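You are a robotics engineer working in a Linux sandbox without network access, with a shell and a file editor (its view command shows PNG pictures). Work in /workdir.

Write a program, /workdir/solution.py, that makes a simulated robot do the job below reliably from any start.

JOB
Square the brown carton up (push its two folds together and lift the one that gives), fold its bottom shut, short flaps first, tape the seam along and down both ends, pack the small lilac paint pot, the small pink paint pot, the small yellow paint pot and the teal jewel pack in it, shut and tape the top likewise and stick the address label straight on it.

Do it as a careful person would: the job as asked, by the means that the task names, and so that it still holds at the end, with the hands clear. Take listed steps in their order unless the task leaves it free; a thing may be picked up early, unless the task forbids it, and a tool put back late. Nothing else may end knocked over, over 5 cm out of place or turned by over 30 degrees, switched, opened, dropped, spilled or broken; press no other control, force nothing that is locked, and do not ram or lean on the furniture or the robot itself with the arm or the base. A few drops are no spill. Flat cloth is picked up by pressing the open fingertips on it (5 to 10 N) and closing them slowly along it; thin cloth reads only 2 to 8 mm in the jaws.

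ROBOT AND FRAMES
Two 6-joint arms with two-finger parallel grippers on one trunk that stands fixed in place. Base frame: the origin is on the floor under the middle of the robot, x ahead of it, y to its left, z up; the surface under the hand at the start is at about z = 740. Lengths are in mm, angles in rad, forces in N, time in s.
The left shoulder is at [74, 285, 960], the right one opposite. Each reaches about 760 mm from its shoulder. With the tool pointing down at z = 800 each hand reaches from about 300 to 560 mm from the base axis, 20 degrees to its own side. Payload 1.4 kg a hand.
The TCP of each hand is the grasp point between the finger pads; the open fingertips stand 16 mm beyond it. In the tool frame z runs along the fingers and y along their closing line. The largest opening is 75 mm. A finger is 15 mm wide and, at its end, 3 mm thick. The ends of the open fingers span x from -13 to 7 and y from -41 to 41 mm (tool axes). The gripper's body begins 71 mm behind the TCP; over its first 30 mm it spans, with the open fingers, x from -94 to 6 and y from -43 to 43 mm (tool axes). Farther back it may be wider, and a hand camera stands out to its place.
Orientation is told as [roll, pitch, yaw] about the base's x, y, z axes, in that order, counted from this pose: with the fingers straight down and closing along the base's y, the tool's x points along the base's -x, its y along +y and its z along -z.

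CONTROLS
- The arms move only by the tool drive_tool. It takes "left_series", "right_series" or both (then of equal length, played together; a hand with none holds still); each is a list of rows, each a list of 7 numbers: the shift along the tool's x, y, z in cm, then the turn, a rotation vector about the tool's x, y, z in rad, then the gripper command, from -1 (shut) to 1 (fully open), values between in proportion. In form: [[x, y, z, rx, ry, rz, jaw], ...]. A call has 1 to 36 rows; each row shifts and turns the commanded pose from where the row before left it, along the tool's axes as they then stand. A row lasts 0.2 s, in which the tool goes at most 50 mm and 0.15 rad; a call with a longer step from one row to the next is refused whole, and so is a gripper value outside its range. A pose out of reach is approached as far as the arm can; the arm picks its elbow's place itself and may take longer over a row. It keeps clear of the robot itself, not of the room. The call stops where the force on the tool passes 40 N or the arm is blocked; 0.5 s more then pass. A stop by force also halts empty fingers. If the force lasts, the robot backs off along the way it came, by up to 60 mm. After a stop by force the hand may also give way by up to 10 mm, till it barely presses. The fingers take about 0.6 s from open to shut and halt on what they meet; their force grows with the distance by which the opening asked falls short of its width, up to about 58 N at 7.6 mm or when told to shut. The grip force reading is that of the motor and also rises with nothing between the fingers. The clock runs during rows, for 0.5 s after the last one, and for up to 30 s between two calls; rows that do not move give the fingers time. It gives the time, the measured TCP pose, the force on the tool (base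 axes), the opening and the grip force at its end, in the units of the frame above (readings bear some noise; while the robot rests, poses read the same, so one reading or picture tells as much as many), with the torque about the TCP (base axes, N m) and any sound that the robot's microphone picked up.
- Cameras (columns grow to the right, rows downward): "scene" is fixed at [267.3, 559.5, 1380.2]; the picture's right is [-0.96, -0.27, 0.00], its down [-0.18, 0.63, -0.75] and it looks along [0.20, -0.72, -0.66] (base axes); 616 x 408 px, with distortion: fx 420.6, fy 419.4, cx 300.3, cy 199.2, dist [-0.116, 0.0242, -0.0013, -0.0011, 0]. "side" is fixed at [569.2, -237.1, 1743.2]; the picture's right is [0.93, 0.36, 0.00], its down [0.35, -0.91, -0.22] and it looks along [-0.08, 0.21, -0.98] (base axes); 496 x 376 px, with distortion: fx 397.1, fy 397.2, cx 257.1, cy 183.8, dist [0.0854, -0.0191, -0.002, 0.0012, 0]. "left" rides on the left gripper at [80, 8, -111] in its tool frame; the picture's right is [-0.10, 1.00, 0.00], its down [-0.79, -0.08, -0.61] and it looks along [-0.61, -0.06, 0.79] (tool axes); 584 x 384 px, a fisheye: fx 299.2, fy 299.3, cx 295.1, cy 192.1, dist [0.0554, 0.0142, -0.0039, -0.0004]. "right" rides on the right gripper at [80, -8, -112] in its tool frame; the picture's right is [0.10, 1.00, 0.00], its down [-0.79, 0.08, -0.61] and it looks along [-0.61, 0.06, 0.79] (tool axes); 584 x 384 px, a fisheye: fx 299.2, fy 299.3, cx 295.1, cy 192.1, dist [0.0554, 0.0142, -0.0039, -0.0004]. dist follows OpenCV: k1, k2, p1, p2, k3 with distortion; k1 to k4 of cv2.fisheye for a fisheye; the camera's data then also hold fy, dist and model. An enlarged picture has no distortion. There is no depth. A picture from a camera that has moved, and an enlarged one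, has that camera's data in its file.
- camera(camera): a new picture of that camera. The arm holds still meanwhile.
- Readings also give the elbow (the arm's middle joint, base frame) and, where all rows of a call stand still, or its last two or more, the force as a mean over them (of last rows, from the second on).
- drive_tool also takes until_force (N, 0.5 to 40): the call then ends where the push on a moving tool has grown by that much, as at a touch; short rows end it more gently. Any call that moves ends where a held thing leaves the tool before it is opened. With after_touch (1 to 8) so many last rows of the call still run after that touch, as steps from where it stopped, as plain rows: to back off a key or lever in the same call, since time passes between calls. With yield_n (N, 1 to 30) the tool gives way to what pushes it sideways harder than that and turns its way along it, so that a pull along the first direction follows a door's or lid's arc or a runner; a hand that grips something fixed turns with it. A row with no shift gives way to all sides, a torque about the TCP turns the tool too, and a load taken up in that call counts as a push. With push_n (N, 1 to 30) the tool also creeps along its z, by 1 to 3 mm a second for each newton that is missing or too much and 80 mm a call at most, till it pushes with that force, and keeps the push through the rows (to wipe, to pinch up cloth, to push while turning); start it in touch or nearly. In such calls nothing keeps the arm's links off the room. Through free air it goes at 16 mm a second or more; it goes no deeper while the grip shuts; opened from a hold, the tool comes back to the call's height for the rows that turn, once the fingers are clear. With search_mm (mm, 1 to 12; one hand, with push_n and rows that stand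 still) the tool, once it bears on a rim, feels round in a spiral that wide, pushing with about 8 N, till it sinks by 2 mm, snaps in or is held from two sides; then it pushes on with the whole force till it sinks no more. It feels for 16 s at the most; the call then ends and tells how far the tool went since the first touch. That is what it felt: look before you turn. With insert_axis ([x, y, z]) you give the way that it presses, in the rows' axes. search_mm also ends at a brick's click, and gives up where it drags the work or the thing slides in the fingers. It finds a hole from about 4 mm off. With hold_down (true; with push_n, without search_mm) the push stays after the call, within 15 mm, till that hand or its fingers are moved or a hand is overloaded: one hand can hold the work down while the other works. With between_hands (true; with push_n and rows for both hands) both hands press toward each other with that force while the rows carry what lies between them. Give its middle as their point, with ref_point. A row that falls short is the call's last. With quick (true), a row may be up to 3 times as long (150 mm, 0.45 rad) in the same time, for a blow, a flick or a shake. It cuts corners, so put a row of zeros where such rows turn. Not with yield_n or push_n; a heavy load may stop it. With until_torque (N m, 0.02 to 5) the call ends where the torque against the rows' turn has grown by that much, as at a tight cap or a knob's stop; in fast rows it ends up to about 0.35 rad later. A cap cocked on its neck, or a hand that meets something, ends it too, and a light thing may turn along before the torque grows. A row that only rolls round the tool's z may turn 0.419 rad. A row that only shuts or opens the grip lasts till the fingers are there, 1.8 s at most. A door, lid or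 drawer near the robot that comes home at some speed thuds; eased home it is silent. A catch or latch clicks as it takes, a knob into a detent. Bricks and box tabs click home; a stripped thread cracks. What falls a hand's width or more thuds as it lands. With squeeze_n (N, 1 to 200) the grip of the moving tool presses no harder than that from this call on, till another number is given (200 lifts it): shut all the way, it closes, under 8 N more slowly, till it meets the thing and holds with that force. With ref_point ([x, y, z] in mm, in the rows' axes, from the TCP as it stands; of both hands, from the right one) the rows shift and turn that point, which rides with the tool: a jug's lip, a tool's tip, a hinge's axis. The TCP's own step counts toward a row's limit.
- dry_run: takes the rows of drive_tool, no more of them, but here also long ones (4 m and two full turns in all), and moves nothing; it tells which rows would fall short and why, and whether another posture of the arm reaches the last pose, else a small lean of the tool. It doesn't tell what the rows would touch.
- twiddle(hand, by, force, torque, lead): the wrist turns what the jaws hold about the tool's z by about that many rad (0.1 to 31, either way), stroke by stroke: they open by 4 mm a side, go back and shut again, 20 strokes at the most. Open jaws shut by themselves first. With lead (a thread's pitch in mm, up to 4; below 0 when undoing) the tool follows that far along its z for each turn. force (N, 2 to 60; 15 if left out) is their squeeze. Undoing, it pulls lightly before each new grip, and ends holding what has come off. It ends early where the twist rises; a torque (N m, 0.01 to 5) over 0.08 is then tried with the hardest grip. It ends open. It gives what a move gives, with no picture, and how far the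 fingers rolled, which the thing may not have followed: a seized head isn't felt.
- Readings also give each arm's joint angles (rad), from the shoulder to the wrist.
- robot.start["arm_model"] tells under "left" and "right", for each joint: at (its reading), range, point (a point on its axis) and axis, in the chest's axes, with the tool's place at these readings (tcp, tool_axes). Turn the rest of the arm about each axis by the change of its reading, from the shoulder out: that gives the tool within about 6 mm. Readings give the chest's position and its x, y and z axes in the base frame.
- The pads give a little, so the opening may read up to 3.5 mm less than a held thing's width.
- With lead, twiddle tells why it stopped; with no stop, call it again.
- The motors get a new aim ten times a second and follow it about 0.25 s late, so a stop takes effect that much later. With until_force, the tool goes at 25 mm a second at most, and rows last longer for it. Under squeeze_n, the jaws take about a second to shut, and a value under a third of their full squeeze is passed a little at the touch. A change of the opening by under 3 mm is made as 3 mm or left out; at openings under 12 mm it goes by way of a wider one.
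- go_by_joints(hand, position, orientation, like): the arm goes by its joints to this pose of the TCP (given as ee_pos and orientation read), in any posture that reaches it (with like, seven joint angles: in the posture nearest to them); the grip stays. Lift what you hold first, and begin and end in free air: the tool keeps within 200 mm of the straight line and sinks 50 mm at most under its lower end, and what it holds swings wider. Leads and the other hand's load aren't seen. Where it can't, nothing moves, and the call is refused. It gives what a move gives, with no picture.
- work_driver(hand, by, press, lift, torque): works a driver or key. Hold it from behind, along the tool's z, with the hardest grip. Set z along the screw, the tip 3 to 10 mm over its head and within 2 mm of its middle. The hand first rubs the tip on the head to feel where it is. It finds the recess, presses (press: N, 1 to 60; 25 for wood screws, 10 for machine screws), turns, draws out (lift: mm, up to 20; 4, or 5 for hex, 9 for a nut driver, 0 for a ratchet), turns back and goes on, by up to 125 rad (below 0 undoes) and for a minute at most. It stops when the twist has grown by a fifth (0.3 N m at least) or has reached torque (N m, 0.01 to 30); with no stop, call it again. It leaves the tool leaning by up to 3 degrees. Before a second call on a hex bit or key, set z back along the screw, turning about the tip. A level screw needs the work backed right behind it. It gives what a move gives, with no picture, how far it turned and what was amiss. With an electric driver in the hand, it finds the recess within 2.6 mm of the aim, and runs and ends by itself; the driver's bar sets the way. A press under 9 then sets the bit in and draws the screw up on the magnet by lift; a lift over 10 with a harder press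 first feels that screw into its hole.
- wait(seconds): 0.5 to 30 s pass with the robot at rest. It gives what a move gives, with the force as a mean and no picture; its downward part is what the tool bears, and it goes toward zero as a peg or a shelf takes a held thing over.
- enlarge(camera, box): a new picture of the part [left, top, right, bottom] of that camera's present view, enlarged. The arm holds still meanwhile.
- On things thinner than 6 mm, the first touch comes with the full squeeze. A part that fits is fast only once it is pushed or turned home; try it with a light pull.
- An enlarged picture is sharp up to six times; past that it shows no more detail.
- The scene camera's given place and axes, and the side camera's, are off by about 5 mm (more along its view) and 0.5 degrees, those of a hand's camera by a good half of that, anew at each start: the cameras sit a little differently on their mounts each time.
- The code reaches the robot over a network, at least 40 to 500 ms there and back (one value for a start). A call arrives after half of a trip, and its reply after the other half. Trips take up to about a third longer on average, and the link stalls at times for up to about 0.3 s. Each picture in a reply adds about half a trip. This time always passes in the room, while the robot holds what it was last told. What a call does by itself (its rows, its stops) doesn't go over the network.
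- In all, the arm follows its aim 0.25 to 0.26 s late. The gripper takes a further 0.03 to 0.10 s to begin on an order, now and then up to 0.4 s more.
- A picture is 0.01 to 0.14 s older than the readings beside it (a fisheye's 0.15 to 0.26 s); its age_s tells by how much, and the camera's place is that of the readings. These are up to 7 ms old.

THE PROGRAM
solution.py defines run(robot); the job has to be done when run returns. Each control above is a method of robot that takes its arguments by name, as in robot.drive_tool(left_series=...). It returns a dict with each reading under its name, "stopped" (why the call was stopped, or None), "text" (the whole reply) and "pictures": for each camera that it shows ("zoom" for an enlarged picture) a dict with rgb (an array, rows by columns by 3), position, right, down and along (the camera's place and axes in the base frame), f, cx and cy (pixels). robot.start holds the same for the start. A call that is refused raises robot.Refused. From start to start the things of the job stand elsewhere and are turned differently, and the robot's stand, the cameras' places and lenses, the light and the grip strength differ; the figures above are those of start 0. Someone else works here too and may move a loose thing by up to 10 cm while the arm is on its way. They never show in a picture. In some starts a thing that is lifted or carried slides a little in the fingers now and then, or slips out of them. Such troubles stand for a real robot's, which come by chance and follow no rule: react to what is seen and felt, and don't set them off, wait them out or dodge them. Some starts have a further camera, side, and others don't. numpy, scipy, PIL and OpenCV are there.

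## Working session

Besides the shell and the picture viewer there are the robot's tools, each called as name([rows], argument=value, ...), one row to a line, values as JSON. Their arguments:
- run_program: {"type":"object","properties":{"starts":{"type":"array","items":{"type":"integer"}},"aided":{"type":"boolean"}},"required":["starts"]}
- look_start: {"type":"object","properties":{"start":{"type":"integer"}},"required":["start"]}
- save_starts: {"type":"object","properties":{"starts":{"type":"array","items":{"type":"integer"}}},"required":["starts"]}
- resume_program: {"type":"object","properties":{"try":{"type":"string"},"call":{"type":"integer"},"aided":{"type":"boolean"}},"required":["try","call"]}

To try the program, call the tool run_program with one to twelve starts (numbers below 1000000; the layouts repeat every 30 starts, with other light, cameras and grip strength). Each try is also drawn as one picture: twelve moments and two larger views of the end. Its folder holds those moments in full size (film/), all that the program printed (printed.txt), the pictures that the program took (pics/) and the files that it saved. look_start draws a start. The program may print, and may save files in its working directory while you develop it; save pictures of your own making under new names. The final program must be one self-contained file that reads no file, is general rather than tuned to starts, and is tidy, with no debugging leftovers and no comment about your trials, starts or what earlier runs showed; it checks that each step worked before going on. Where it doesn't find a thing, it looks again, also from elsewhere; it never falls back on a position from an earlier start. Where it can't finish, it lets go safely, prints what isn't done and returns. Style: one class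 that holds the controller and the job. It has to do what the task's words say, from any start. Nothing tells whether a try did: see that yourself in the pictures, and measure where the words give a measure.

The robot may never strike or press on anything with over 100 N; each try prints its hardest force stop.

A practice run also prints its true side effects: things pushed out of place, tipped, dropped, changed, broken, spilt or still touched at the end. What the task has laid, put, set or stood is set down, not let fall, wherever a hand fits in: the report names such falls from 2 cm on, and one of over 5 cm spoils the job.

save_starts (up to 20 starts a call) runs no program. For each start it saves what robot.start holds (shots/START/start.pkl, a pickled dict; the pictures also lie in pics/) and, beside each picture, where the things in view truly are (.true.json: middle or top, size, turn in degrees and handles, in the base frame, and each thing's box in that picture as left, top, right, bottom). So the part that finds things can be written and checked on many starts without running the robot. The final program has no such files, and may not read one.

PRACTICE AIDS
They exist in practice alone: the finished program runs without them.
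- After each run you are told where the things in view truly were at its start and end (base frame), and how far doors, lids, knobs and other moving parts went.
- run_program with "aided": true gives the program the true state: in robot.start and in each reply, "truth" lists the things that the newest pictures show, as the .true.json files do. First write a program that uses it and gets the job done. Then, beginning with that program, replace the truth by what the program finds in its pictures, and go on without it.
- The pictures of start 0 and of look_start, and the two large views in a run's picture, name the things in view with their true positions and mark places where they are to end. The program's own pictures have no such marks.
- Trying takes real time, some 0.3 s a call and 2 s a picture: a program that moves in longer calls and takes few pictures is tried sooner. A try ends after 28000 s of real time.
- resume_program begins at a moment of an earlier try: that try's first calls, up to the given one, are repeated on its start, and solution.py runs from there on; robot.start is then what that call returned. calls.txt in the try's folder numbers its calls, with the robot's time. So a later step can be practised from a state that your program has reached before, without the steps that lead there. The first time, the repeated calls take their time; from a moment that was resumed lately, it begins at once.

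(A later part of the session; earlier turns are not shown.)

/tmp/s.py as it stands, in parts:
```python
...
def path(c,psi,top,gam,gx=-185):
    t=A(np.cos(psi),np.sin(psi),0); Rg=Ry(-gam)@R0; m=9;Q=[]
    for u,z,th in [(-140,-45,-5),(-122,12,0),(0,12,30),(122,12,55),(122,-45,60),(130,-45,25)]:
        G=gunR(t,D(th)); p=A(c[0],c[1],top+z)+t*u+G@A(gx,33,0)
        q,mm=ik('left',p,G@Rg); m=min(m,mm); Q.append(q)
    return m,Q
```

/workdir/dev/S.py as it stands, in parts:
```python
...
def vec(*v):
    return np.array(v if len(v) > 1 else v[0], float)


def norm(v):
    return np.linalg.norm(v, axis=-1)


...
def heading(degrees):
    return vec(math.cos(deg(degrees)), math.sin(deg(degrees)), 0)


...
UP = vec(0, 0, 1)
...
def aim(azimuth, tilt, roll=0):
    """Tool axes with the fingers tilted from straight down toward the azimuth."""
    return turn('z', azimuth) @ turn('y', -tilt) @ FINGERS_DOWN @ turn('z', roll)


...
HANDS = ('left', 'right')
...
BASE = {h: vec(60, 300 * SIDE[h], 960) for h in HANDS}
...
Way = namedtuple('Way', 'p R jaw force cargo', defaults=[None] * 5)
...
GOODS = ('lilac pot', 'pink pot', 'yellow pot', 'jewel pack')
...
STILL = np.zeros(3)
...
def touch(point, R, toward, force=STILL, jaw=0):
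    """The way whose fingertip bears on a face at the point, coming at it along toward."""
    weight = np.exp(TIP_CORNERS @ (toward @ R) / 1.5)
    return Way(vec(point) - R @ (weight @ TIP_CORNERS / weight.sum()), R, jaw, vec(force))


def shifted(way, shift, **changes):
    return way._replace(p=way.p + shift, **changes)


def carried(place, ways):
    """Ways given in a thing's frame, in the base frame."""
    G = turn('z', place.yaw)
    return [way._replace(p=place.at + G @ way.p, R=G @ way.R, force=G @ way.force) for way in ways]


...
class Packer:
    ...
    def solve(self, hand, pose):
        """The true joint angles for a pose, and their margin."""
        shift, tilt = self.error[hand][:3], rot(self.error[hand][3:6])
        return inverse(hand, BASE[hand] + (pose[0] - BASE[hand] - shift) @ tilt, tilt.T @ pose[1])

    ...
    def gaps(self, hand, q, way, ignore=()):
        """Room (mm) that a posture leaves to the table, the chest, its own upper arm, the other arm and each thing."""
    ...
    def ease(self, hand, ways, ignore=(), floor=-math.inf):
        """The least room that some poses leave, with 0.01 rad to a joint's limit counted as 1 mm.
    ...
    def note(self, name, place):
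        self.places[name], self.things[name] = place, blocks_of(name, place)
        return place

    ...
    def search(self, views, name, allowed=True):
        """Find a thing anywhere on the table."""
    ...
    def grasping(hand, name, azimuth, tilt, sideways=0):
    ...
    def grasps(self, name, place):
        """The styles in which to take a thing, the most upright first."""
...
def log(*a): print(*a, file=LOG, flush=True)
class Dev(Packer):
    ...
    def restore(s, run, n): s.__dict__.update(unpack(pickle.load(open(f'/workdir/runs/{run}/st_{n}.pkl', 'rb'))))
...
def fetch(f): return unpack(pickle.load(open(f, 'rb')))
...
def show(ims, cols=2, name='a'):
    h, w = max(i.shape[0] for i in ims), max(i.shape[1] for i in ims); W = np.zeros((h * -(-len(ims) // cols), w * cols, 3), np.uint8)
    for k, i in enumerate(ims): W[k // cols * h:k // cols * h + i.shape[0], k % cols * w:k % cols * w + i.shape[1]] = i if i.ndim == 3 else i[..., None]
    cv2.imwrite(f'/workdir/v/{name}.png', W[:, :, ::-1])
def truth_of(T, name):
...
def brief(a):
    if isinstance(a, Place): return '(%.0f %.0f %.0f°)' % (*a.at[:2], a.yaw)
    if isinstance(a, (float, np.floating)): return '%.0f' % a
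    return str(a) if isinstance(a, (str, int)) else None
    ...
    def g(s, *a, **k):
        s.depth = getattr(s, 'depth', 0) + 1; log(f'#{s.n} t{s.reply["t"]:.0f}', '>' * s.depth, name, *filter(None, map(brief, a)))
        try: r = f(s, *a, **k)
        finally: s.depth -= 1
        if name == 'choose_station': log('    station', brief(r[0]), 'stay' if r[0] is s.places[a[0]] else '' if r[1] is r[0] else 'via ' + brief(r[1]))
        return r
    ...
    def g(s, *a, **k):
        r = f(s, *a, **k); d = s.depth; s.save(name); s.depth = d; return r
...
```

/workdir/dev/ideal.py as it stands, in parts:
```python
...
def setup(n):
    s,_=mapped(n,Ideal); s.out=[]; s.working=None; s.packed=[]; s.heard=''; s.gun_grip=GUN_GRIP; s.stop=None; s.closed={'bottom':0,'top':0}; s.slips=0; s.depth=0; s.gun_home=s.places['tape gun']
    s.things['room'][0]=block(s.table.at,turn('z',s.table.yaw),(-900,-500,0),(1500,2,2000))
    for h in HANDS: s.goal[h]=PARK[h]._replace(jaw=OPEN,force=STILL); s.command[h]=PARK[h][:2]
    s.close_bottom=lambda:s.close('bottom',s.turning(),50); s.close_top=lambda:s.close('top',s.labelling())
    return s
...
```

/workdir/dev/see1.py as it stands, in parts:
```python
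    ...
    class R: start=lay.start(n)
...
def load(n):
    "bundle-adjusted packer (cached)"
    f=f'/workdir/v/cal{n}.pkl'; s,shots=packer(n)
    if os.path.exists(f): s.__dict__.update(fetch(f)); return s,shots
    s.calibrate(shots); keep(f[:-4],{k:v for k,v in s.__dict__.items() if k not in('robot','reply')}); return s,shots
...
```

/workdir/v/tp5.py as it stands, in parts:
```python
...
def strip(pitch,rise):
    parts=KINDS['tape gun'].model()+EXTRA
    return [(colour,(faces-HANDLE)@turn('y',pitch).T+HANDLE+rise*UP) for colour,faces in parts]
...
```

View /workdir/v/a.png

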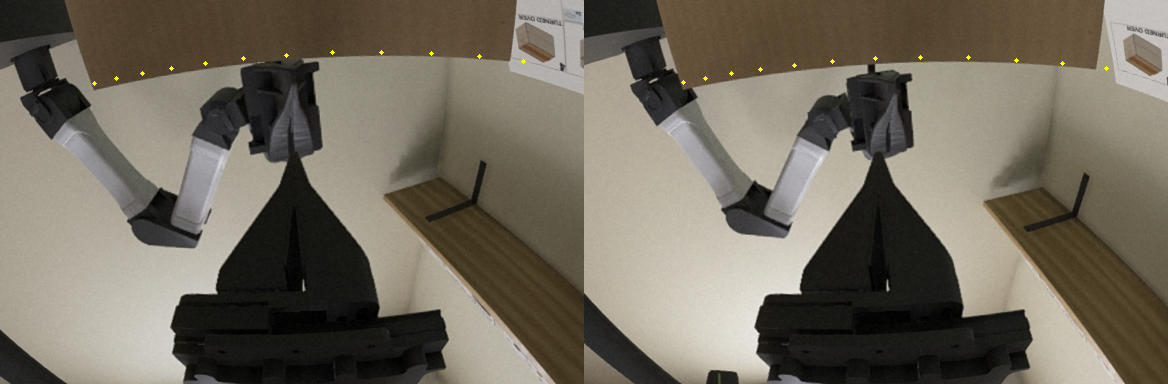

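```bash
cd /workdir; grep -E '^#(2[0-6][0-9]) ' runs/100_start27/log.txt | sed 's/\. / /g; s/\.\]/]/g; s/\[ */[/g; s/  */ /g; s/\.0\b//g' | cut -c1-135 | sed -n '12,40p'; grep -n 'relocate\|saw.*pot\|saw jewel\|station' runs/100_start42/log.txt | sed 's/  */ /g' | cut -c1-110 | head -70 | tail -45; cat src/k_pack.py
```

```text
#216 T: None 0
#219 leg 2 l err [0 0 -2] F [4 6 1] w0 r err [0 1 0] F [-6 -5 3] w0 
#220 T: bw=78 lw=102 rw=102 None 0
#221 leg 3 l err [-9 -11 6] F [-9 5 -1] w0 r err [-5 21 14] F [-6 1 -0] w0 
#222 T: rt=1 bw=58 lw=122 rw=122 ([498, -97, 885], -116) 28
#223 leg 4 l err [3 1 3] F [-10 1 -1] w0 r err [-1 -1 -5] F [6 0 -1] w0 
#224 T: None 0
#224 saw blank (521 -63 73°) [94] m0.85 err [-10.9 11.8] -9.3°
#224 T: None 0
#230 saw blank (534 -71 82°) [90] m0.83 err [2 3.9] -0.2°
#230 T: None 0
#230 t419 > tip_up
#236 saw blank (534 -73 82°) [91] m0.76 err [2.1 1.8] 0.5°
#236 T: None 0
#237 leg 1 l err [-5 2 -2] F [-1 0 2] w0 r err [-10 -9 9] F [-12 -8 14] w0 
#238 T: None 0
#239 note: 'stopped in row 2 (right hand): the force on the tool passed its limit at 41 N (the readings are from after the stop); the c
#240 leg 2 l err [-0 0 2] F [-0 8 1] w0 r err [-12 1 -0] F [-15 -10 9] w0 
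#241 T: bw=86 lw=93 rw=93 None 0
#242 leg 3 l err [-4 0 -4] F [-8 6 -2] w0 r err [4 1 3] F [-6 -3 0] w0 
#243 T: lw=102 rw=102 ([603, -90, 927], -97) 55
#244 leg 4 l err [1 1 -3] F [-6 1 -2] w0 r err [3 2 -3] F [2 -0 -2] w0 
#245 T: ([403, -69, 819], -91) 0
#245 saw blank (534 -73 82°) [91] m0.76 err [86.1 -3.2] -6.5°
#245 T: ([403, -69, 819], -91) 0
#251 saw blank (449 -69 90°) [91] m0.86 err [0.6 0.7] 0.6°
#251 T: None 0
#251 t454 > tip_up
#257 saw blank (448 -64 90°) [90] m0.78 err [0.2 5.7] 1°
162:#261 t521 >>> choose_station carton (400 20 90°) 0 100
163: station (404 47 95°) stay
178:#280 t546 >>> choose_station carton (400 20 28°) 50 70
179: station (400 45 28°) 
205:#318 t593 >>> choose_station carton (400 20 28°) 50 100
206: station (402 42 26°) stay
222:#338 t631 >>> choose_station carton (400 20 28°) 0 70
223: station (400 45 28°) 
237:#357 t651 >>> choose_station carton (400 20 28°) 0 100
238: station (404 46 29°) stay
240:#357 t651 >>>> choose_station tape gun (360 528 85°) 0 70
241: station (360 528 85°) 
251:#381 t682 >>>> choose_station tape gun (360 528 85°) 0 100
252: station (365 533 85°) stay
294:#455 t819 >> choose_station carton (400 20 25°) 50 70
295: station (400 45 31°) 
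309:#474 t839 >> choose_station carton (400 20 25°) 50 100
310: station (405 44 32°) stay
328:#500 t882 >> choose_station carton (380 -40 35°) 0 70
329: station (405 10 35°) 
343:#519 t904 >> choose_station carton (380 -40 35°) 0 100
344: station (406 8 36°) stay
347:#525 saw pink pot (564 -221 -16°) m0.82 err [-2.3 -7. ] 
348:#530 saw pink pot (561 -221 -16°) m0.81 err [-5.3 -7.5] 
364:#560 t956 >> choose_station carton (380 -40 35°) 0 70
365: station (405 7 36°) stay
368:#565 saw lilac pot (642 -300 -20°) m0.86 err [-3.9 -5.1] 
369:#570 saw lilac pot (642 -300 -20°) m0.85 err [-3.6 -4.6] 
384:#599 t1002 >> choose_station carton (380 -40 52°) 0 70
385: station (405 10 52°) 
435:#675 t1091 >> choose_station carton (380 -40 52°) 0 100
436: station (407 13 52°) stay
439:#681 saw jewel pack (649 -187 114°) m0.59 err [-4.2 -4.5] 0.2°
440:#686 saw jewel pack (649 -187 115°) m0.42 err [-4.3 -4.9] 0.7°
468:#742 t1179 >> choose_station carton (380 -40 52°) 0 70
469: station (405 14 50°) stay
471:#742 t1179 >>> relocate yellow pot
473:#747 saw yellow pot (752 -84 -0°) m0.88 err [-3.5 -6.3] 
474:#752 saw yellow pot (750 -83 -0°) m0.75 err [-6.3 -4.6] 
478:#766 saw yellow pot (751 -61 0°) m0.82 err [-2.4 -6.8] 
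479:!! TROUBLE pack the goods Trouble('the right hand cannot get at the yellow pot') [('pack', 2313), ('_put',
482:#768 t1216 >> choose_station carton (380 -40 52°) 0 70
483: station (405 14 50°) stay
485:#768 t1216 >>> relocate yellow pot
487:#773 saw yellow pot (748 -62 0°) m0.81 err [-5.2 -8. ] 
    # ------------------------------------------------------------ turning over and packing

    @staticmethod
    def flipping(hand, R):
        """Pinched near its near end, the carton swings down, is set on its far edge and rolls on onto its taped bottom."""
        out = vec(0, SIDE[hand], 0)

        def pinch(x, z, spin=0, gap=0, force=5.5):
            return touch(vec(x, 0, z) + out * (78.5 + gap), turn('y', spin) @ R, -out, -force * out)

        arc = [(-15 + 220 * s, TABLE + 220 * c, 10) for c, s, _ in map(heading, (10, 20, 30, 38))]
        return ([pinch(-85, 838, 0, 35, 0)], [pinch(-85, 826, 0, 12, 0)], [pinch(-85, 826)],
                [pinch(-70, 880, -5), pinch(-40, 935, -15), pinch(-15, 972, -25), pinch(-15, 972, 10)],
                [pinch(*point) for point in (*arc, (125, 880, 10), (125, 838, 10))], [pinch(125, 838, 10, 0, 0), pinch(125, 845, 10, 40, 0)])

    def turning(self):
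        return {h: (self.flipping, [(R,) for R in self.pinches(vec(0, SIDE[h], 0), bearing(vec(*WORK, 0) - BASE[h]) - 25)])
                for h in HANDS}

    def flip(self):
        for _ in range(3):
            self.set_up(25, range(-24, 25, 6), [self.turning()], sweep=50)
            plan, place = self.approach('carton', self.turning()), self.places['carton']
            self.follow(plan, 1, step=12)
            self.settle(*HANDS)
            self.follow(plan, 2, step=4, hold=2)
            self.follow(plan, 3, step=7, swing=.05, hold=3)
            if norm(self.pose('left')[0] - self.pose('right')[0]) < norm(self.goal['left'].p - self.goal['right'].p) - 18:
                self.move(**{h: shifted(self.goal[h], 40 * SIDE[h] * heading(place.yaw + 90), force=STILL) for h in HANDS})
                self.inspect('carton')
                continue
            self.follow(plan, 4, step=6, swing=.05, hold=3)
            self.follow(plan, 5, step=10)
            self.note('carton', Place(place.at + 38 * heading(place.yaw), place.yaw, (RIM['top'], 90, 0, 0, 0, 0)))
            now = self.inspect('carton')
            if (now.at - place.at) @ heading(place.yaw) < 125:
                return
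            self.note('carton', now._replace(shape=place.shape))
        raise Trouble('the carton does not turn over')

    @staticmethod
    def lowering(hand, slot, hold, sideways, tilt):
        """The hand goes into the carton nearly upright, and leans there so that what it holds comes down at a slot."""
        (foot, cargo), R = hold, lean(0, sideways, tilt)
        way = Way(vec(*slot, FLOOR + 3 - ((cargo[:, :3] - foot) @ R[2]).min()) - R @ foot, R, 0, STILL, cargo)
        down = [way._replace(p=vec(x, way.p[1] * share, way.p[2] + height), R=lean(0, sideways, upright))
                for x, share, height, upright in ((5, .3, 968 - way.p[2], 20), (6, .7, 88, 6), (9, .9, 58, 6), (way.p[0] - 1, 1, 36, tilt - 3))]
        return down[:1], down[1:], [way], [w._replace(jaw=56, cargo=NOTHING) for w in down[::-1]]

    def packing(self, slot, hold):
        """The task of setting one of the goods in the carton, in the styles that keep best off its walls."""
        sides = [block(STILL, turn('z', angle), (half, -200, TABLE), (half + 99, 200, RIM['top'] + FLAP))
                 for angle, half in ((0, 110), (180, 110), (90, 75), (-90, 75))]

        def room_left(style):
            way, spheres = self.lowering('right', *style)[2][0], gripper(56)
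            return room(np.c_[way.p + spheres[:, :3] @ way.R.T, spheres[:, 3]], sides).min()

        styles = [(slot, hold, math.copysign(sideways, slot[1]), tilt) for sideways in (17, 20) for tilt in range(9, 25, 3)]
        return {'right': (self.lowering, sorted(styles, key=room_left, reverse=True)[:2])}

    def lower_into(self, name, slot):
        """Take what the right hand holds down to a slot; returns the plan, or None if the thing is lost on the way."""
        for more in (0, 3, 6):
            task = self.packing(slot + more * np.sign(slot) * (1, .5), self.hold)
            plan = self.approach('carton', task)
            if not self.holds(name):
                return None
            self.follow(plan, 1, step=12)
            self.settle('right')
            self.follow(plan, 2, step=6)
            self.settle('right', tries=1)
            off = self.pose('right')[0] - plan['right'][2][0].p
            if off[2] < 6 + more and norm(off[:2]) < 7 + more:
                return plan
            self.move(right=plan['right'][1][::-1] + plan['right'][0], step=14)
        raise Trouble(f'the {name} does not get down to the carton\'s floor')

    def put_in(self, name, side):
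        slot = vec(31 if name == 'jewel pack' else 25, 35 * side)
        for _ in range(4):
            if self.access(name, 24) < 5:
                self.relocate(name, NOTHING, [])
            self.take(name)
            over = carried(self.places['carton'], self.lowering('right', *self.packing(slot, self.hold)['right'][1][0])[0])[0]
            plan = self.convey(name, over) and self.lower_into(name, slot)
            if plan:
                self.let_go()
                self.follow(plan, 3, step=14, hold=4)
                carton = self.places['carton']
                place, views = Place(carton.at + turn('z', carton.yaw) @ vec(*slot, FLOOR - TABLE), carton.yaw), self.pictures_of(self.middle('carton'))
                inside = fit(views, KINDS[name].model, place, (8, 10), 16).match > .35
                astray = None if inside else self.search(views, name, norm(MAP - carton.at) > 140)
                if astray is None:
                    return self.packed.append(name)
                self.note(name, astray)
        raise Trouble(f'the {name} does not get into the carton')

    def pack(self):
        """The hand reaches only the carton's far half, so the carton is turned round between two pairs of goods."""
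        def handiness(name):
            task = {'right': (self.grasping, self.grasps(name, self.places[name])[:12])}
            return min(self.rehearse(name, self.places[name], [task], floor=0)[0], 10) - norm(self.places[name].at - BASE['right']) / 100

        hold = hold_of(GOODS[0], Place(STILL, 0), self.grasping('right', GOODS[0], 0, 6)[2][0])
        for yaw, side in ((35, 1), (35, -1), (52, 1), (52, -1))[len(self.packed):]:
            self.set_up(yaw, (-10, 0, 10), [self.packing(vec(25, 35 * side), hold)], PACKING, overhang=35)
            self.put_in(max((name for name in GOODS if name not in self.packed), key=handiness), side)
            if len(self.packed) == 2:
                place = self.places['carton']
                self.note('carton', place._replace(yaw=place.yaw + 180, shape=(*place.shape[:2], *np.roll(place.shape[2:], 2))))
```

```bash
cd /workdir; cat > dev/tu.py <<'E'
import sys,re,glob
for f in sorted(sum([glob.glob(f'/workdir/runs/{a}*/log.txt') for a in sys.argv[1:]],[])):
    L=open(f).read().split('\n')
    for i,l in enumerate(L):
        if l.endswith('> tip_up'):
            seg=[]
            for x in L[i+1:]:
                if 'leg 4' in x: break
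                if 'saw blank' in x: seg=[re.search(r'\((.*?)\) (\[.*?\])',x).group(0)]
                elif 'leg 2' in x or 'leg 3' in x: seg.append(re.sub(r' +',' ',re.sub(r' F \[[^\]]*\] w0|#\d+|leg|err|\.','',x)).strip())
                elif 'T:' in x and seg and seg[-1][0] in '23' and seg[-1][1]==' ': m=re.search(r'lw=(\d+)',x); seg.append('lw'+(m.group(1) if m else '90')+' t'+x.split()[-1])
            print(f.split('/')[3][4:],' | '.join(seg))
E
python3 dev/tu.py 100_ 098_ 099_
```

```text
start18 (437 -52 109°) [94.] | 2 l [5 2 3] r [-4 -3 -3] | lw90 t0 | 3 l [ 1 -2 1] r [ 5 -0 10] | lw90 t88
start20 (406 36 90°) [93.] | 2 l [ 2 2 -1] r [-3 1 1] | lw98 tNone | 3 l [-1 -0 3] r [7 0 9] | lw102 t86
start22 (412 -27 89°) [93.] | 2 l [1 3 0] r [-2 1 1] | lw95 t0 | 3 l [4 2 4] r [ 9 1 11] | lw95 t82
start23 (436 -42 90°) [93.] | 2 l [1 2 0] r [-2 0 -0] | lw90 tNone | 3 l [ 5 -1 8] r [ 4 -1 9] | lw99 t84
start25 (408 -69 74°) [93.] | 2 l [-2 4 -2] r [1 1 0] | lw98 t0 | 3 l [1 1 2] r [5 1 3] | lw103 t90
start27 (405 -1 77°) [93.] | 2 l [-2 3 -4] r [-1 3 2] | lw102 t0 | 3 l [-8 -9 1] r [-3 10 6] | lw116 t19
start27 (464 -32 75°) [93.] | 2 l [-3 4 -4] r [4 4 3] | lw107 t0 | 3 l [-10 -10 1] r [-3 13 6] | lw118 t22
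start27 (521 -63 73°) [94.] | 2 l [ 0 0 -2] r [0 1 0] | lw102 t0 | 3 l [ -9 -11 6] r [-5 21 14] | lw122 t28
start27 (534 -73 82°) [91.] | 2 l [-0 0 2] r [-12 1 -0] | lw93 t0 | 3 l [-4 0 -4] r [4 1 3] | lw102 t55
start27 (448 -64 90°) [90.] | 2 l [ 3 5 -1] r [-1 3 -1] | lw97 tNone | 3 l [ -7 -10 5] r [-6 21 5] | lw103 t90
start28 (383 20 84°) [92.] | 2 l [-3 1 -2] r [3 2 3] | lw100 tNone | 3 l [-5 -6 3] r [-2 11 7] | lw102 t90
start29 (426 32 106°) [93.] | 2 l [6 3 2] r [ 1 -1 1] | lw93 t0 | 3 l [6 0 6] r [ 7 -1 7] | lw94 t86
start39 (403 -37 87°) [93.] | 2 l [2 1 1] r [ 1 -2 -0] | lw95 t0 | 3 l [ 6 -1 5] r [ 5 -4 5] | lw95 t88
start40 (446 50 114°) [93.] | 2 l [1 2 0] r [-2 -0 -3] | lw90 t0 | 3 l [ 7 -1 3] r [ 2 -2 8] | lw97 t87
start42 (416 82 105°) [93.] | 2 l [-0 1 -1] r [2 1 1] | lw95 t0 | 3 l [ 1 -1 2] r [5 1 7] | lw99 t86
start44 (418 93 104°) [93.] | 2 l [0 1 1] r [-0 -1 1] | lw93 t0 | 3 l [ 5 -1 5] r [ 5 -2 8] | lw93 t86
start48 (433 -91 105°) [94.] | 2 l [-1 1 -1] r [-4 -4 -4] | lw90 tNone | 3 l [3 1 4] r [ 7 -1 10] | lw90 t85
```

```bash
cd /workdir; sed -n '471,480p' runs/100_start42/log.txt | sed 's/\. / /g; s/\.\]/]/g; s/\[ */[/g; s/  */ /g' | cut -c1-150; cd v; cat > ../dev/r42.py <<'E'
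import sys; sys.path.insert(0,'../dev')
from ideal import *
import glob
s=setup(12); n=max(int(re.findall(r'st_(\d+)',f)[0]) for f in glob.glob('../runs/100_start42/st_*.pkl')); s.restore('100_start42',n); s.out=[]; s.verbose=None
names=['table','chest','shoulder','arm']+[n for n,bs in s.things.items() for _ in bs]
print(n,{k:brief(p) for k,p in s.places.items()})
for at in ((750,-83),(751,-61)):
    pl=s.note('yellow pot',s.places['yellow pot']._replace(at=vec(*at,0))); R=[]
    for st in s.grasps('yellow pot',pl):
        legs=[carried(pl,l) for l in s.grasping('right',*st)]; ws=sum(legs,[]); R.append((s.ease('right',ws,('yellow pot','table',*HANDS)),st,ws))
    for v,st,ws in sorted(R,key=lambda r:-r[0])[:3]:
        print(at,'%.1f'%v,np.round(st[1]+pl.yaw),st[2:],[('m%.2f'%m,names[g.argmin()],round(g.min())) for w in ws for q,m in [s.solve('right',w)] for g in [s.gaps('right',q,w,('yellow pot','table',*HANDS))]])
ims=[fetch(f'../runs/100_start42/views/{n}.pkl')[0].rgb for n in ('752_right','750_scene') if os.path.exists(f'../runs/100_start42/views/{n}.pkl')]
ims+=[fetch(f)[0].rgb for f in sorted(glob.glob('../runs/100_start42/views/76[3-6]_scene.pkl'))]
show(ims,3)
E
python3 ../dev/r42.py; ls ../runs/100_start42/views | awk -F_ '$1>743 && $1<770' | tr '\n' ' '
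```

```text
#742 t1179 >>> relocate yellow pot
#742 t1179 >>>> take yellow pot 0
#747 saw yellow pot (752 -84 -0°) m0.88 err [-3.5 -6.3] 
#752 saw yellow pot (750 -83 -0°) m0.75 err [-6.3 -4.6] 
#753 leg 1 r err [-3 1 -1] F [-11 -4 0] w64 
#756 leg 2 r err [9 1 20] F [-8 -3 5] w64 
#761 leg 0 r err [-5 2 -11] F [8 3 -2] w64 
#766 saw yellow pot (751 -61 0°) m0.82 err [-2.4 -6.8] 
!! TROUBLE pack the goods Trouble('the right hand cannot get at the yellow pot') [('pack', 2313), ('_put', 2629), ('put_in', 2288), ('relocate', 1511)
#766 t1209 > withdraw
814 {'label': '(663 -19 43°)', 'lilac pot': '(642 -300 -20°)', 'pink pot': '(561 -221 -16°)', 'yellow pot': '(747 -62 0°)', 'jewel pack': '(649 -187 115°)', 'card': '(751 246 55°)', 'carton': '(405 14 50°)', 'tape gun': '(402 461 52°)'}
(750, -83) -14.7 2.0 (60, 15) [('m0.17', 'label', 24), ('m0.04', 'label', 5), ('m0.03', 'label', -15), ('m0.04', 'label', 6)]
(750, -83) -27.9 32.0 (60, -15) [('m0.17', 'label', 8), ('m0.04', 'label', -14), ('m0.03', 'label', -28), ('m0.04', 'label', -1)]
(750, -83) -101.1 17.0 (60, 0) [('m0.12', 'label', 15), ('m-0.00', 'label', -7), ('m-0.01', 'label', -23), ('m-0.00', 'label', -1)]
(751, -61) -104.7 34.0 (60, -15) [('m0.09', 'label', -1), ('m-0.04', 'label', -19), ('m-0.05', 'label', -33), ('m-0.04', 'label', -9)]
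(751, -61) -104.8 4.0 (60, 15) [('m0.09', 'label', 14), ('m-0.04', 'label', -3), ('m-0.05', 'label', -21), ('m-0.04', 'label', -3)]
(751, -61) -109.0 19.0 (60, 0) [('m0.04', 'label', 7), ('m-0.08', 'label', -13), ('m-0.09', 'label', -29), ('m-0.08', 'label', -8)]
744_scene.pkl 745_side.pkl 746_left.pkl 747_right.pkl 749_scene.pkl 750_side.pkl 751_left.pkl 752_right.pkl 763_scene.pkl 764_side.pkl 765_left.pkl 766_right.pkl 
```

View /workdir/v/a.png

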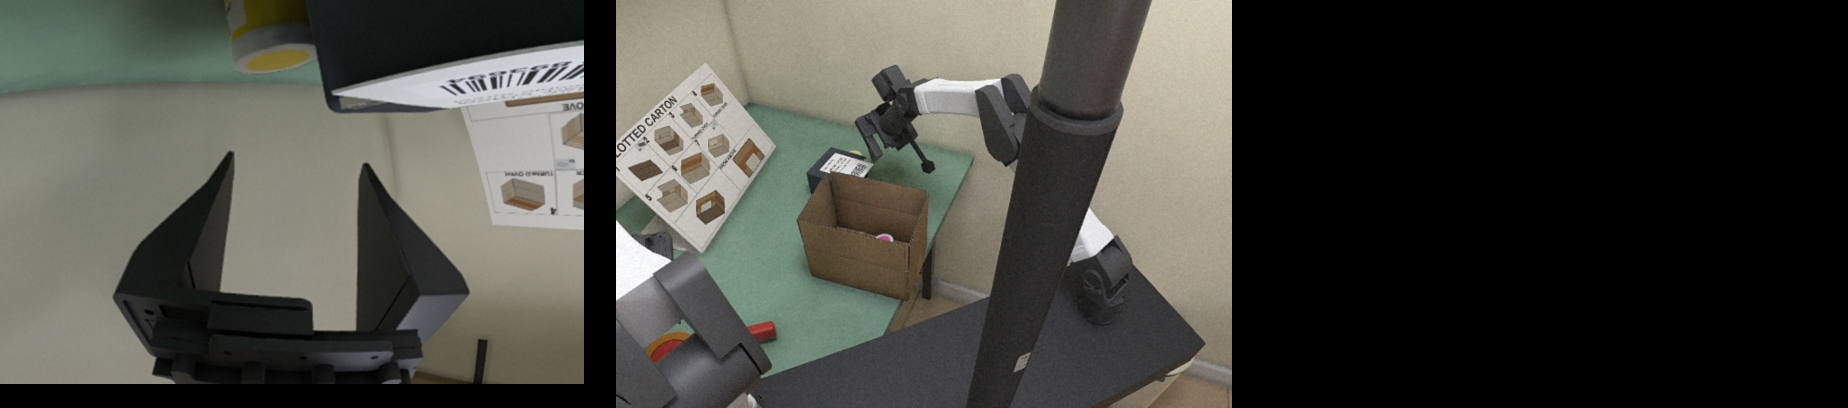

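```bash
cd /workdir; grep -n 'saw yellow' runs/100_start42/log.txt runs/096_start42/log.txt | head -5 | cut -c1-120; ls shots | tr '\n' ' '; cat dev/see1.py | head -40; cd v; cat > ../dev/gd.py <<'E'
import sys,json,glob; sys.path.insert(0,'../dev')
from S import *
for n in range(30):
    T={}
    for f in glob.glob(f'../shots/{n}/**/*.true.json',recursive=True):
        d=json.load(open(f)); d=d if isinstance(d,list) else d.get('things',[])
        T.update({t['name']:t for t in d})
    o=[]
    for g in GOODS:
        t=truth_of(T,g); 
        if t: o.append('%s(%d %d) r%d'%(g[0],*t[0][:2],norm((t[0]-BASE['right'])[:2])))
    t=truth_of(T,'label'); print(n,' '.join(o),t and 'L(%d %d %d)'%(*t[0][:2],t[1]))
E
python3 ../dev/gd.py
```

```text
runs/100_start42/log.txt:5:#30   saw yellow pot (752 -84 -0°)  m0.84 err [-4.2 -5.5] 
runs/100_start42/log.txt:473:#747   saw yellow pot (752 -84 -0°)  m0.88 err [-3.5 -6.3] 
runs/100_start42/log.txt:474:#752   saw yellow pot (750 -83 -0°)  m0.75 err [-6.3 -4.6] 
runs/100_start42/log.txt:478:#766   saw yellow pot (751 -61 0°)  m0.82 err [-2.4 -6.8] 
runs/100_start42/log.txt:487:#773   saw yellow pot (748 -62 0°)  m0.81 err [-5.2 -8. ] 
0 1 10 11 12 13 14 15 16 17 18 19 2 20 21 22 23 24 25 26 27 28 29 3 4 5 6 7 8 9 from S import *
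import lay,glob
def raw(n): return fetch(sorted(glob.glob(f'/workdir/runs/*_start{n}/shots.pkl'))[-1])
def packer(n,cls=Dev):
    shots,mount,T,fixed=raw(n)
    class R: start=lay.start(n)
    s=cls(R); s.mount=mount; s.T=dict(lay.truth(n),**T); return s,shots
def load(n):
    "bundle-adjusted packer (cached)"
    f=f'/workdir/v/cal{n}.pkl'; s,shots=packer(n)
    if os.path.exists(f): s.__dict__.update(fetch(f)); return s,shots
    s.calibrate(shots); keep(f[:-4],{k:v for k,v in s.__dict__.items() if k not in('robot','reply')}); return s,shots
def classes(v):
    C=dict(green=(0,140,0),brown=(200,120,40),lilac=(160,100,255),pink=(255,80,200),yellow=(255,255,0),teal=(0,220,220),red=(255,0,0),white=(255,255,255),dark=(60,60,120))
    return np.clip(sum(likeness(v.tint,k)[...,None]*vec(c) for k,c in C.items()),0,255).astype(np.uint8)
def tr(T,name):
    if name=='tape gun':
        t=T['red tape gun']; G=turn('z',t['yaw']); return vec(t['centre'])+G@vec(141.5,-50,0),t['yaw']
    if name=='label': t=T['address label']; return vec(t['centre']),t['yaw']+90
    if name=='blank': t=T['brown carton']; return vec(t['centre']),t['yaw']+180
    t=[v for k,v in T.items() if k.endswith(name.replace(' pot',' paint pot'))][0]; return vec(t['centre']),t['yaw']
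def pmap(f,xs):
    import multiprocessing as mp
    with mp.Pool(os.cpu_count()) as p: return p.map(f,xs,1)
LAYS=[int(f.split('start')[1].split('/')[0]) for f in glob.glob('/workdir/runs/*/shots.pkl')]; LAYS=sorted({n for n in LAYS if n<30})
def mapped(n,cls=Dev):
    s,shots=packer(n,cls); s.__dict__.update(fetch(f'/workdir/v/map{n}.pkl')); return s,shots
def overlay(v,model,place,reach=4,zoom=3,pad=12):
    "crop of a view with model outline (blue) and found edges (yellow)"
    parts=posed(model,place); px=np.vstack([project(v,outline(f)).reshape(-1,2) for _,f in parts]); lo=np.clip(px.min(0)-pad,0,vec(v.rgb.shape[1::-1])-20).astype(int); hi=np.clip(px.max(0)+pad,lo+20,v.rgb.shape[1::-1]).astype(int)
    zoom=min(zoom,420/(hi-lo).max()); im=cv2.resize(v.rgb[lo[1]:hi[1],lo[0]:hi[0]],None,fx=zoom,fy=zoom,interpolation=cv2.INTER_CUBIC); P=lambda p:tuple(((p-lo+.5)*zoom).astype(int))
    for c,f in parts:
        shown,nrm,off=edges(v,c,f,reach)
        for p,k,o in zip(project(v,outline(f))[shown],nrm,off):
            cv2.circle(im,P(p),1,(0,80,255),-1)
            if np.isfinite(o): cv2.circle(im,P(p+k*o),1,(255,255,0),-1)
    return im
def best(views,model,place,cnt):
    by=edge_terms(views,model,place,4)[3]; k=np.bincount(by,minlength=len(views))/vec([norm(v.at-place.at-760*UP) for v in views]); return [views[i] for i in np.argsort(-k)[:cnt]]
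def plan_view(s,extra=(),spheres=None,k=2.6,title=''):
0 l(462 -262) r403 p(363 -410) r322 y(531 -185) r484 j(364 -325) r305 L(574 -289 -1)
1 l(593 -219) r539 p(360 -230) r308 y(394 -416) r353 j(297 -333) r239 L(562 -359 31)
2 l(235 -481) r251 p(315 -388) r269 y(335 -298) r275 j(221 -327) r163 L(416 -423 -6)
3 l(311 -366) r259 p(309 -106) r315 y(409 -323) r349 j(489 -413) r443 L(599 -373 33)
4 l(756 -102) r723 p(520 -124) r492 y(607 -240) r550 j(704 -155) r660 L(768 24 29)
5 l(520 -411) r473 p(468 -244) r411 y(339 -269) r280 j(257 -114) r270 L(554 -297 7)
6 l(619 -125) r585 p(710 -63) r691 y(661 -215) r606 j(533 -152) r495 L(735 49 27)
7 l(399 -348) r342 p(651 -298) r591 y(521 -483) r495 j(347 -464) r330 L(510 -283 6)
8 l(389 -259) r331 p(260 -296) r200 y(266 -145) r257 j(436 -356) r380 L(537 -324 -7)
9 l(574 -399) r523 p(415 -318) r355 y(251 -391) r211 j(292 -300) r232 L(572 -283 -5)
10 l(468 -292) r408 p(399 -383) r349 y(388 -279) r328 j(579 -412) r530 L(664 -290 1)
11 l(276 -183) r245 p(287 -400) r248 y(436 -459) r408 j(400 -367) r346 L(539 -335 -9)
12 l(605 -66) r593 p(467 -82) r461 y(756 -78) r730 j(653 -182) r604 L(667 -14 43)
13 l(339 -236) r286 p(615 -149) r575 y(430 -349) r373 j(346 -377) r296 L(599 -273 -3)
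14 l(641 3) r655 p(621 -259) r562 y(716 -121) r679 j(532 -160) r492 L(748 13 45)
15 l(522 222) r697 p(722 110) r778 y(487 136) r610 j(614 128) r700 L(648 282 60)
16 l(494 -273) r434 p(413 -282) r353 y(321 -279) r261 j(357 -395) r311 L(591 -257 5)
17 l(303 -196) r264 p(589 -221) r534 y(415 -444) r383 j(365 -359) r310 L(563 -388 -22)
18 l(370 -329) r311 p(297 -229) r247 y(472 -331) r413 j(389 -432) r354 L(496 -452 -7)
19 l(349 -116) r342 p(490 -359) r434 y(417 -242) r361 j(385 -327) r326 L(607 -231 -9)
20 l(425 -227) r372 p(504 -353) r447 y(345 -191) r305 j(366 -338) r308 L(612 -308 -35)
21 l(644 -261) r585 p(723 -94) r694 y(608 -55) r600 j(601 -195) r551 L(748 13 45)
22 l(291 -332) r233 p(391 -459) r367 y(410 -371) r357 j(271 -424) r244 L(574 -350 0)
23 l(349 -264) r291 p(428 -306) r368 y(345 -174) r311 j(411 -447) r380 L(644 -280 -7)
24 l(312 -321) r252 p(469 -315) r409 y(297 -185) r263 j(377 -411) r335 L(601 -312 -6)
25 l(301 -415) r267 p(399 -348) r342 y(221 -325) r162 j(221 -170) r206 L(503 -323 -25)
26 l(312 -198) r271 p(341 -278) r281 y(445 -415) r401 j(447 -280) r387 L(572 -297 18)
27 l(447 -185) r403 p(348 -185) r310 y(462 -385) r410 j(263 -328) r204 L(538 -270 0)
28 l(423 -235) r368 p(470 -329) r411 y(339 -266) r281 j(376 -395) r329 L(583 -272 30)
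29 l(412 -192) r368 p(415 -384) r364 y(399 -291) r339 j(312 -306) r252 L(555 -335 -34)
```

```bash
cd /workdir/v; grep -n -A22 '^def blocks_of' ../src/b_see.py; cat > ../dev/r42.py <<'E'
import sys; sys.path.insert(0,'../dev')
from ideal import *
import glob
s=setup(12); s.restore('100_start42',814); s.out=[]; s.verbose=None
names=['table','chest','shoulder','arm']+[n for n,bs in s.things.items() for _ in bs]
pl=s.note('yellow pot',s.places['yellow pot']._replace(at=vec(751,-83,0)))
for back,jaw in ((0,64),(10,64),(10,58),(14,58)):
    R=[]
    for az,tilt,roll in itertools.product(range(0,56,5),range(48,71,3),range(-40,41,10)):
        G=aim(az,tilt,roll); w=Way(pl.at+UP*773-back*heading(az),G,jaw,STILL); ws=[w,shifted(w,UP*30),shifted(w,UP*55-G[:,2]*15)]
        R.append((s.ease('right',ws,('yellow pot','table',*HANDS),-20),(az,tilt,roll),ws))
    for v,st,ws in sorted(R,key=lambda r:-r[0])[:3]:
        print(back,jaw,'%.1f'%v,st,[('m%.2f'%m,names[g.argmin()],round(g.min())) for w in ws[:2] for q,m in [s.solve('right',w)] for g in [s.gaps('right',q,w,('yellow pot','table',*HANDS))]])
R=[]
for az,tilt,roll in itertools.product(range(0,56,5),range(48,86,3),range(-90,91,30)):
    G=aim(az,tilt,roll); w=touch(pl.at+UP*778+10*heading(az),G,-UP); ws=[w,shifted(w,UP*30)]
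    R.append((s.ease('right',ws,('yellow pot','table',*HANDS),-20),(az,tilt,roll),ws))
for v,st,ws in sorted(R,key=lambda r:-r[0])[:5]: print('drag','%.1f'%v,st)
E
python3 ../dev/r42.py
```

```text
252:def blocks_of(name, place):
253-    return [block(place.at, turn('z', place.yaw), *box) for box in KINDS[name].blocks(*place.shape)]
254-
255-
256-HANDLE, ROLLER = vec(-197, 33, 765), vec(0, 0, 769)      # in the frame of the lying gun
257-GUN_GRIP = HANDLE - 5 * UP, aim(180, -1)                 # the left hand's pose on it, once it has sagged
258-GUN_TILTS = 5, 15, 25, -5, 35, -15
259-FLOOR = TABLE + 2 * BOARD + .5
260-
261-
262-def held_gun(pitch, rise):
263-    return [(colour, (faces - HANDLE) @ turn('y', pitch).T + HANDLE + rise * UP) for colour, faces in KINDS['tape gun'].model()]
264-
265-
266-def cargo_of(name, place, pose):
267-    """Points all round a thing, in the axes of the tool that holds it."""
268-    points = shell(blocks_of(name, place))
269-    return np.c_[(points[:, :3] - pose[0]) @ pose[1], points[:, 3]]
270-
271-
272-def gun_cargo(p, R):
273-    return cargo_of('tape gun', Place(STILL, 0), (p, R))
274-
0 64 0.5 (20, 63, 40) [('m0.07', 'label', 0), ('m0.09', 'label', 11)]
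0 64 0.5 (25, 63, 40) [('m0.03', 'label', 0), ('m0.05', 'label', 17)]
0 64 0.3 (20, 60, 40) [('m0.00', 'label', 1), ('m0.02', 'label', 10)]
10 64 2.2 (20, 57, 40) [('m0.03', 'label', 2), ('m0.04', 'label', 16)]
10 64 1.4 (25, 60, 40) [('m0.06', 'label', 1), ('m0.07', 'label', 15)]
10 64 1.4 (20, 60, 40) [('m0.10', 'label', 1), ('m0.12', 'label', 15)]
10 58 0.6 (15, 57, 40) [('m0.06', 'label', 1), ('m0.07', 'label', 8)]
10 58 0.6 (20, 57, 40) [('m0.03', 'label', 1), ('m0.04', 'label', 16)]
10 58 -0.3 (20, 60, 40) [('m0.10', 'label', 0), ('m0.12', 'label', 16)]
14 58 1.4 (15, 54, 40) [('m0.02', 'label', 1), ('m0.02', 'label', 12)]
14 58 0.6 (20, 57, 40) [('m0.07', 'label', 1), ('m0.08', 'label', 15)]
14 58 0.6 (25, 57, 40) [('m0.02', 'label', 1), ('m0.03', 'label', 15)]
drag 16.5 (30, 75, 60)
drag 14.2 (30, 72, 60)
drag 12.2 (20, 60, 90)
drag 11.4 (25, 69, 60)
drag 10.4 (20, 57, 90)
```

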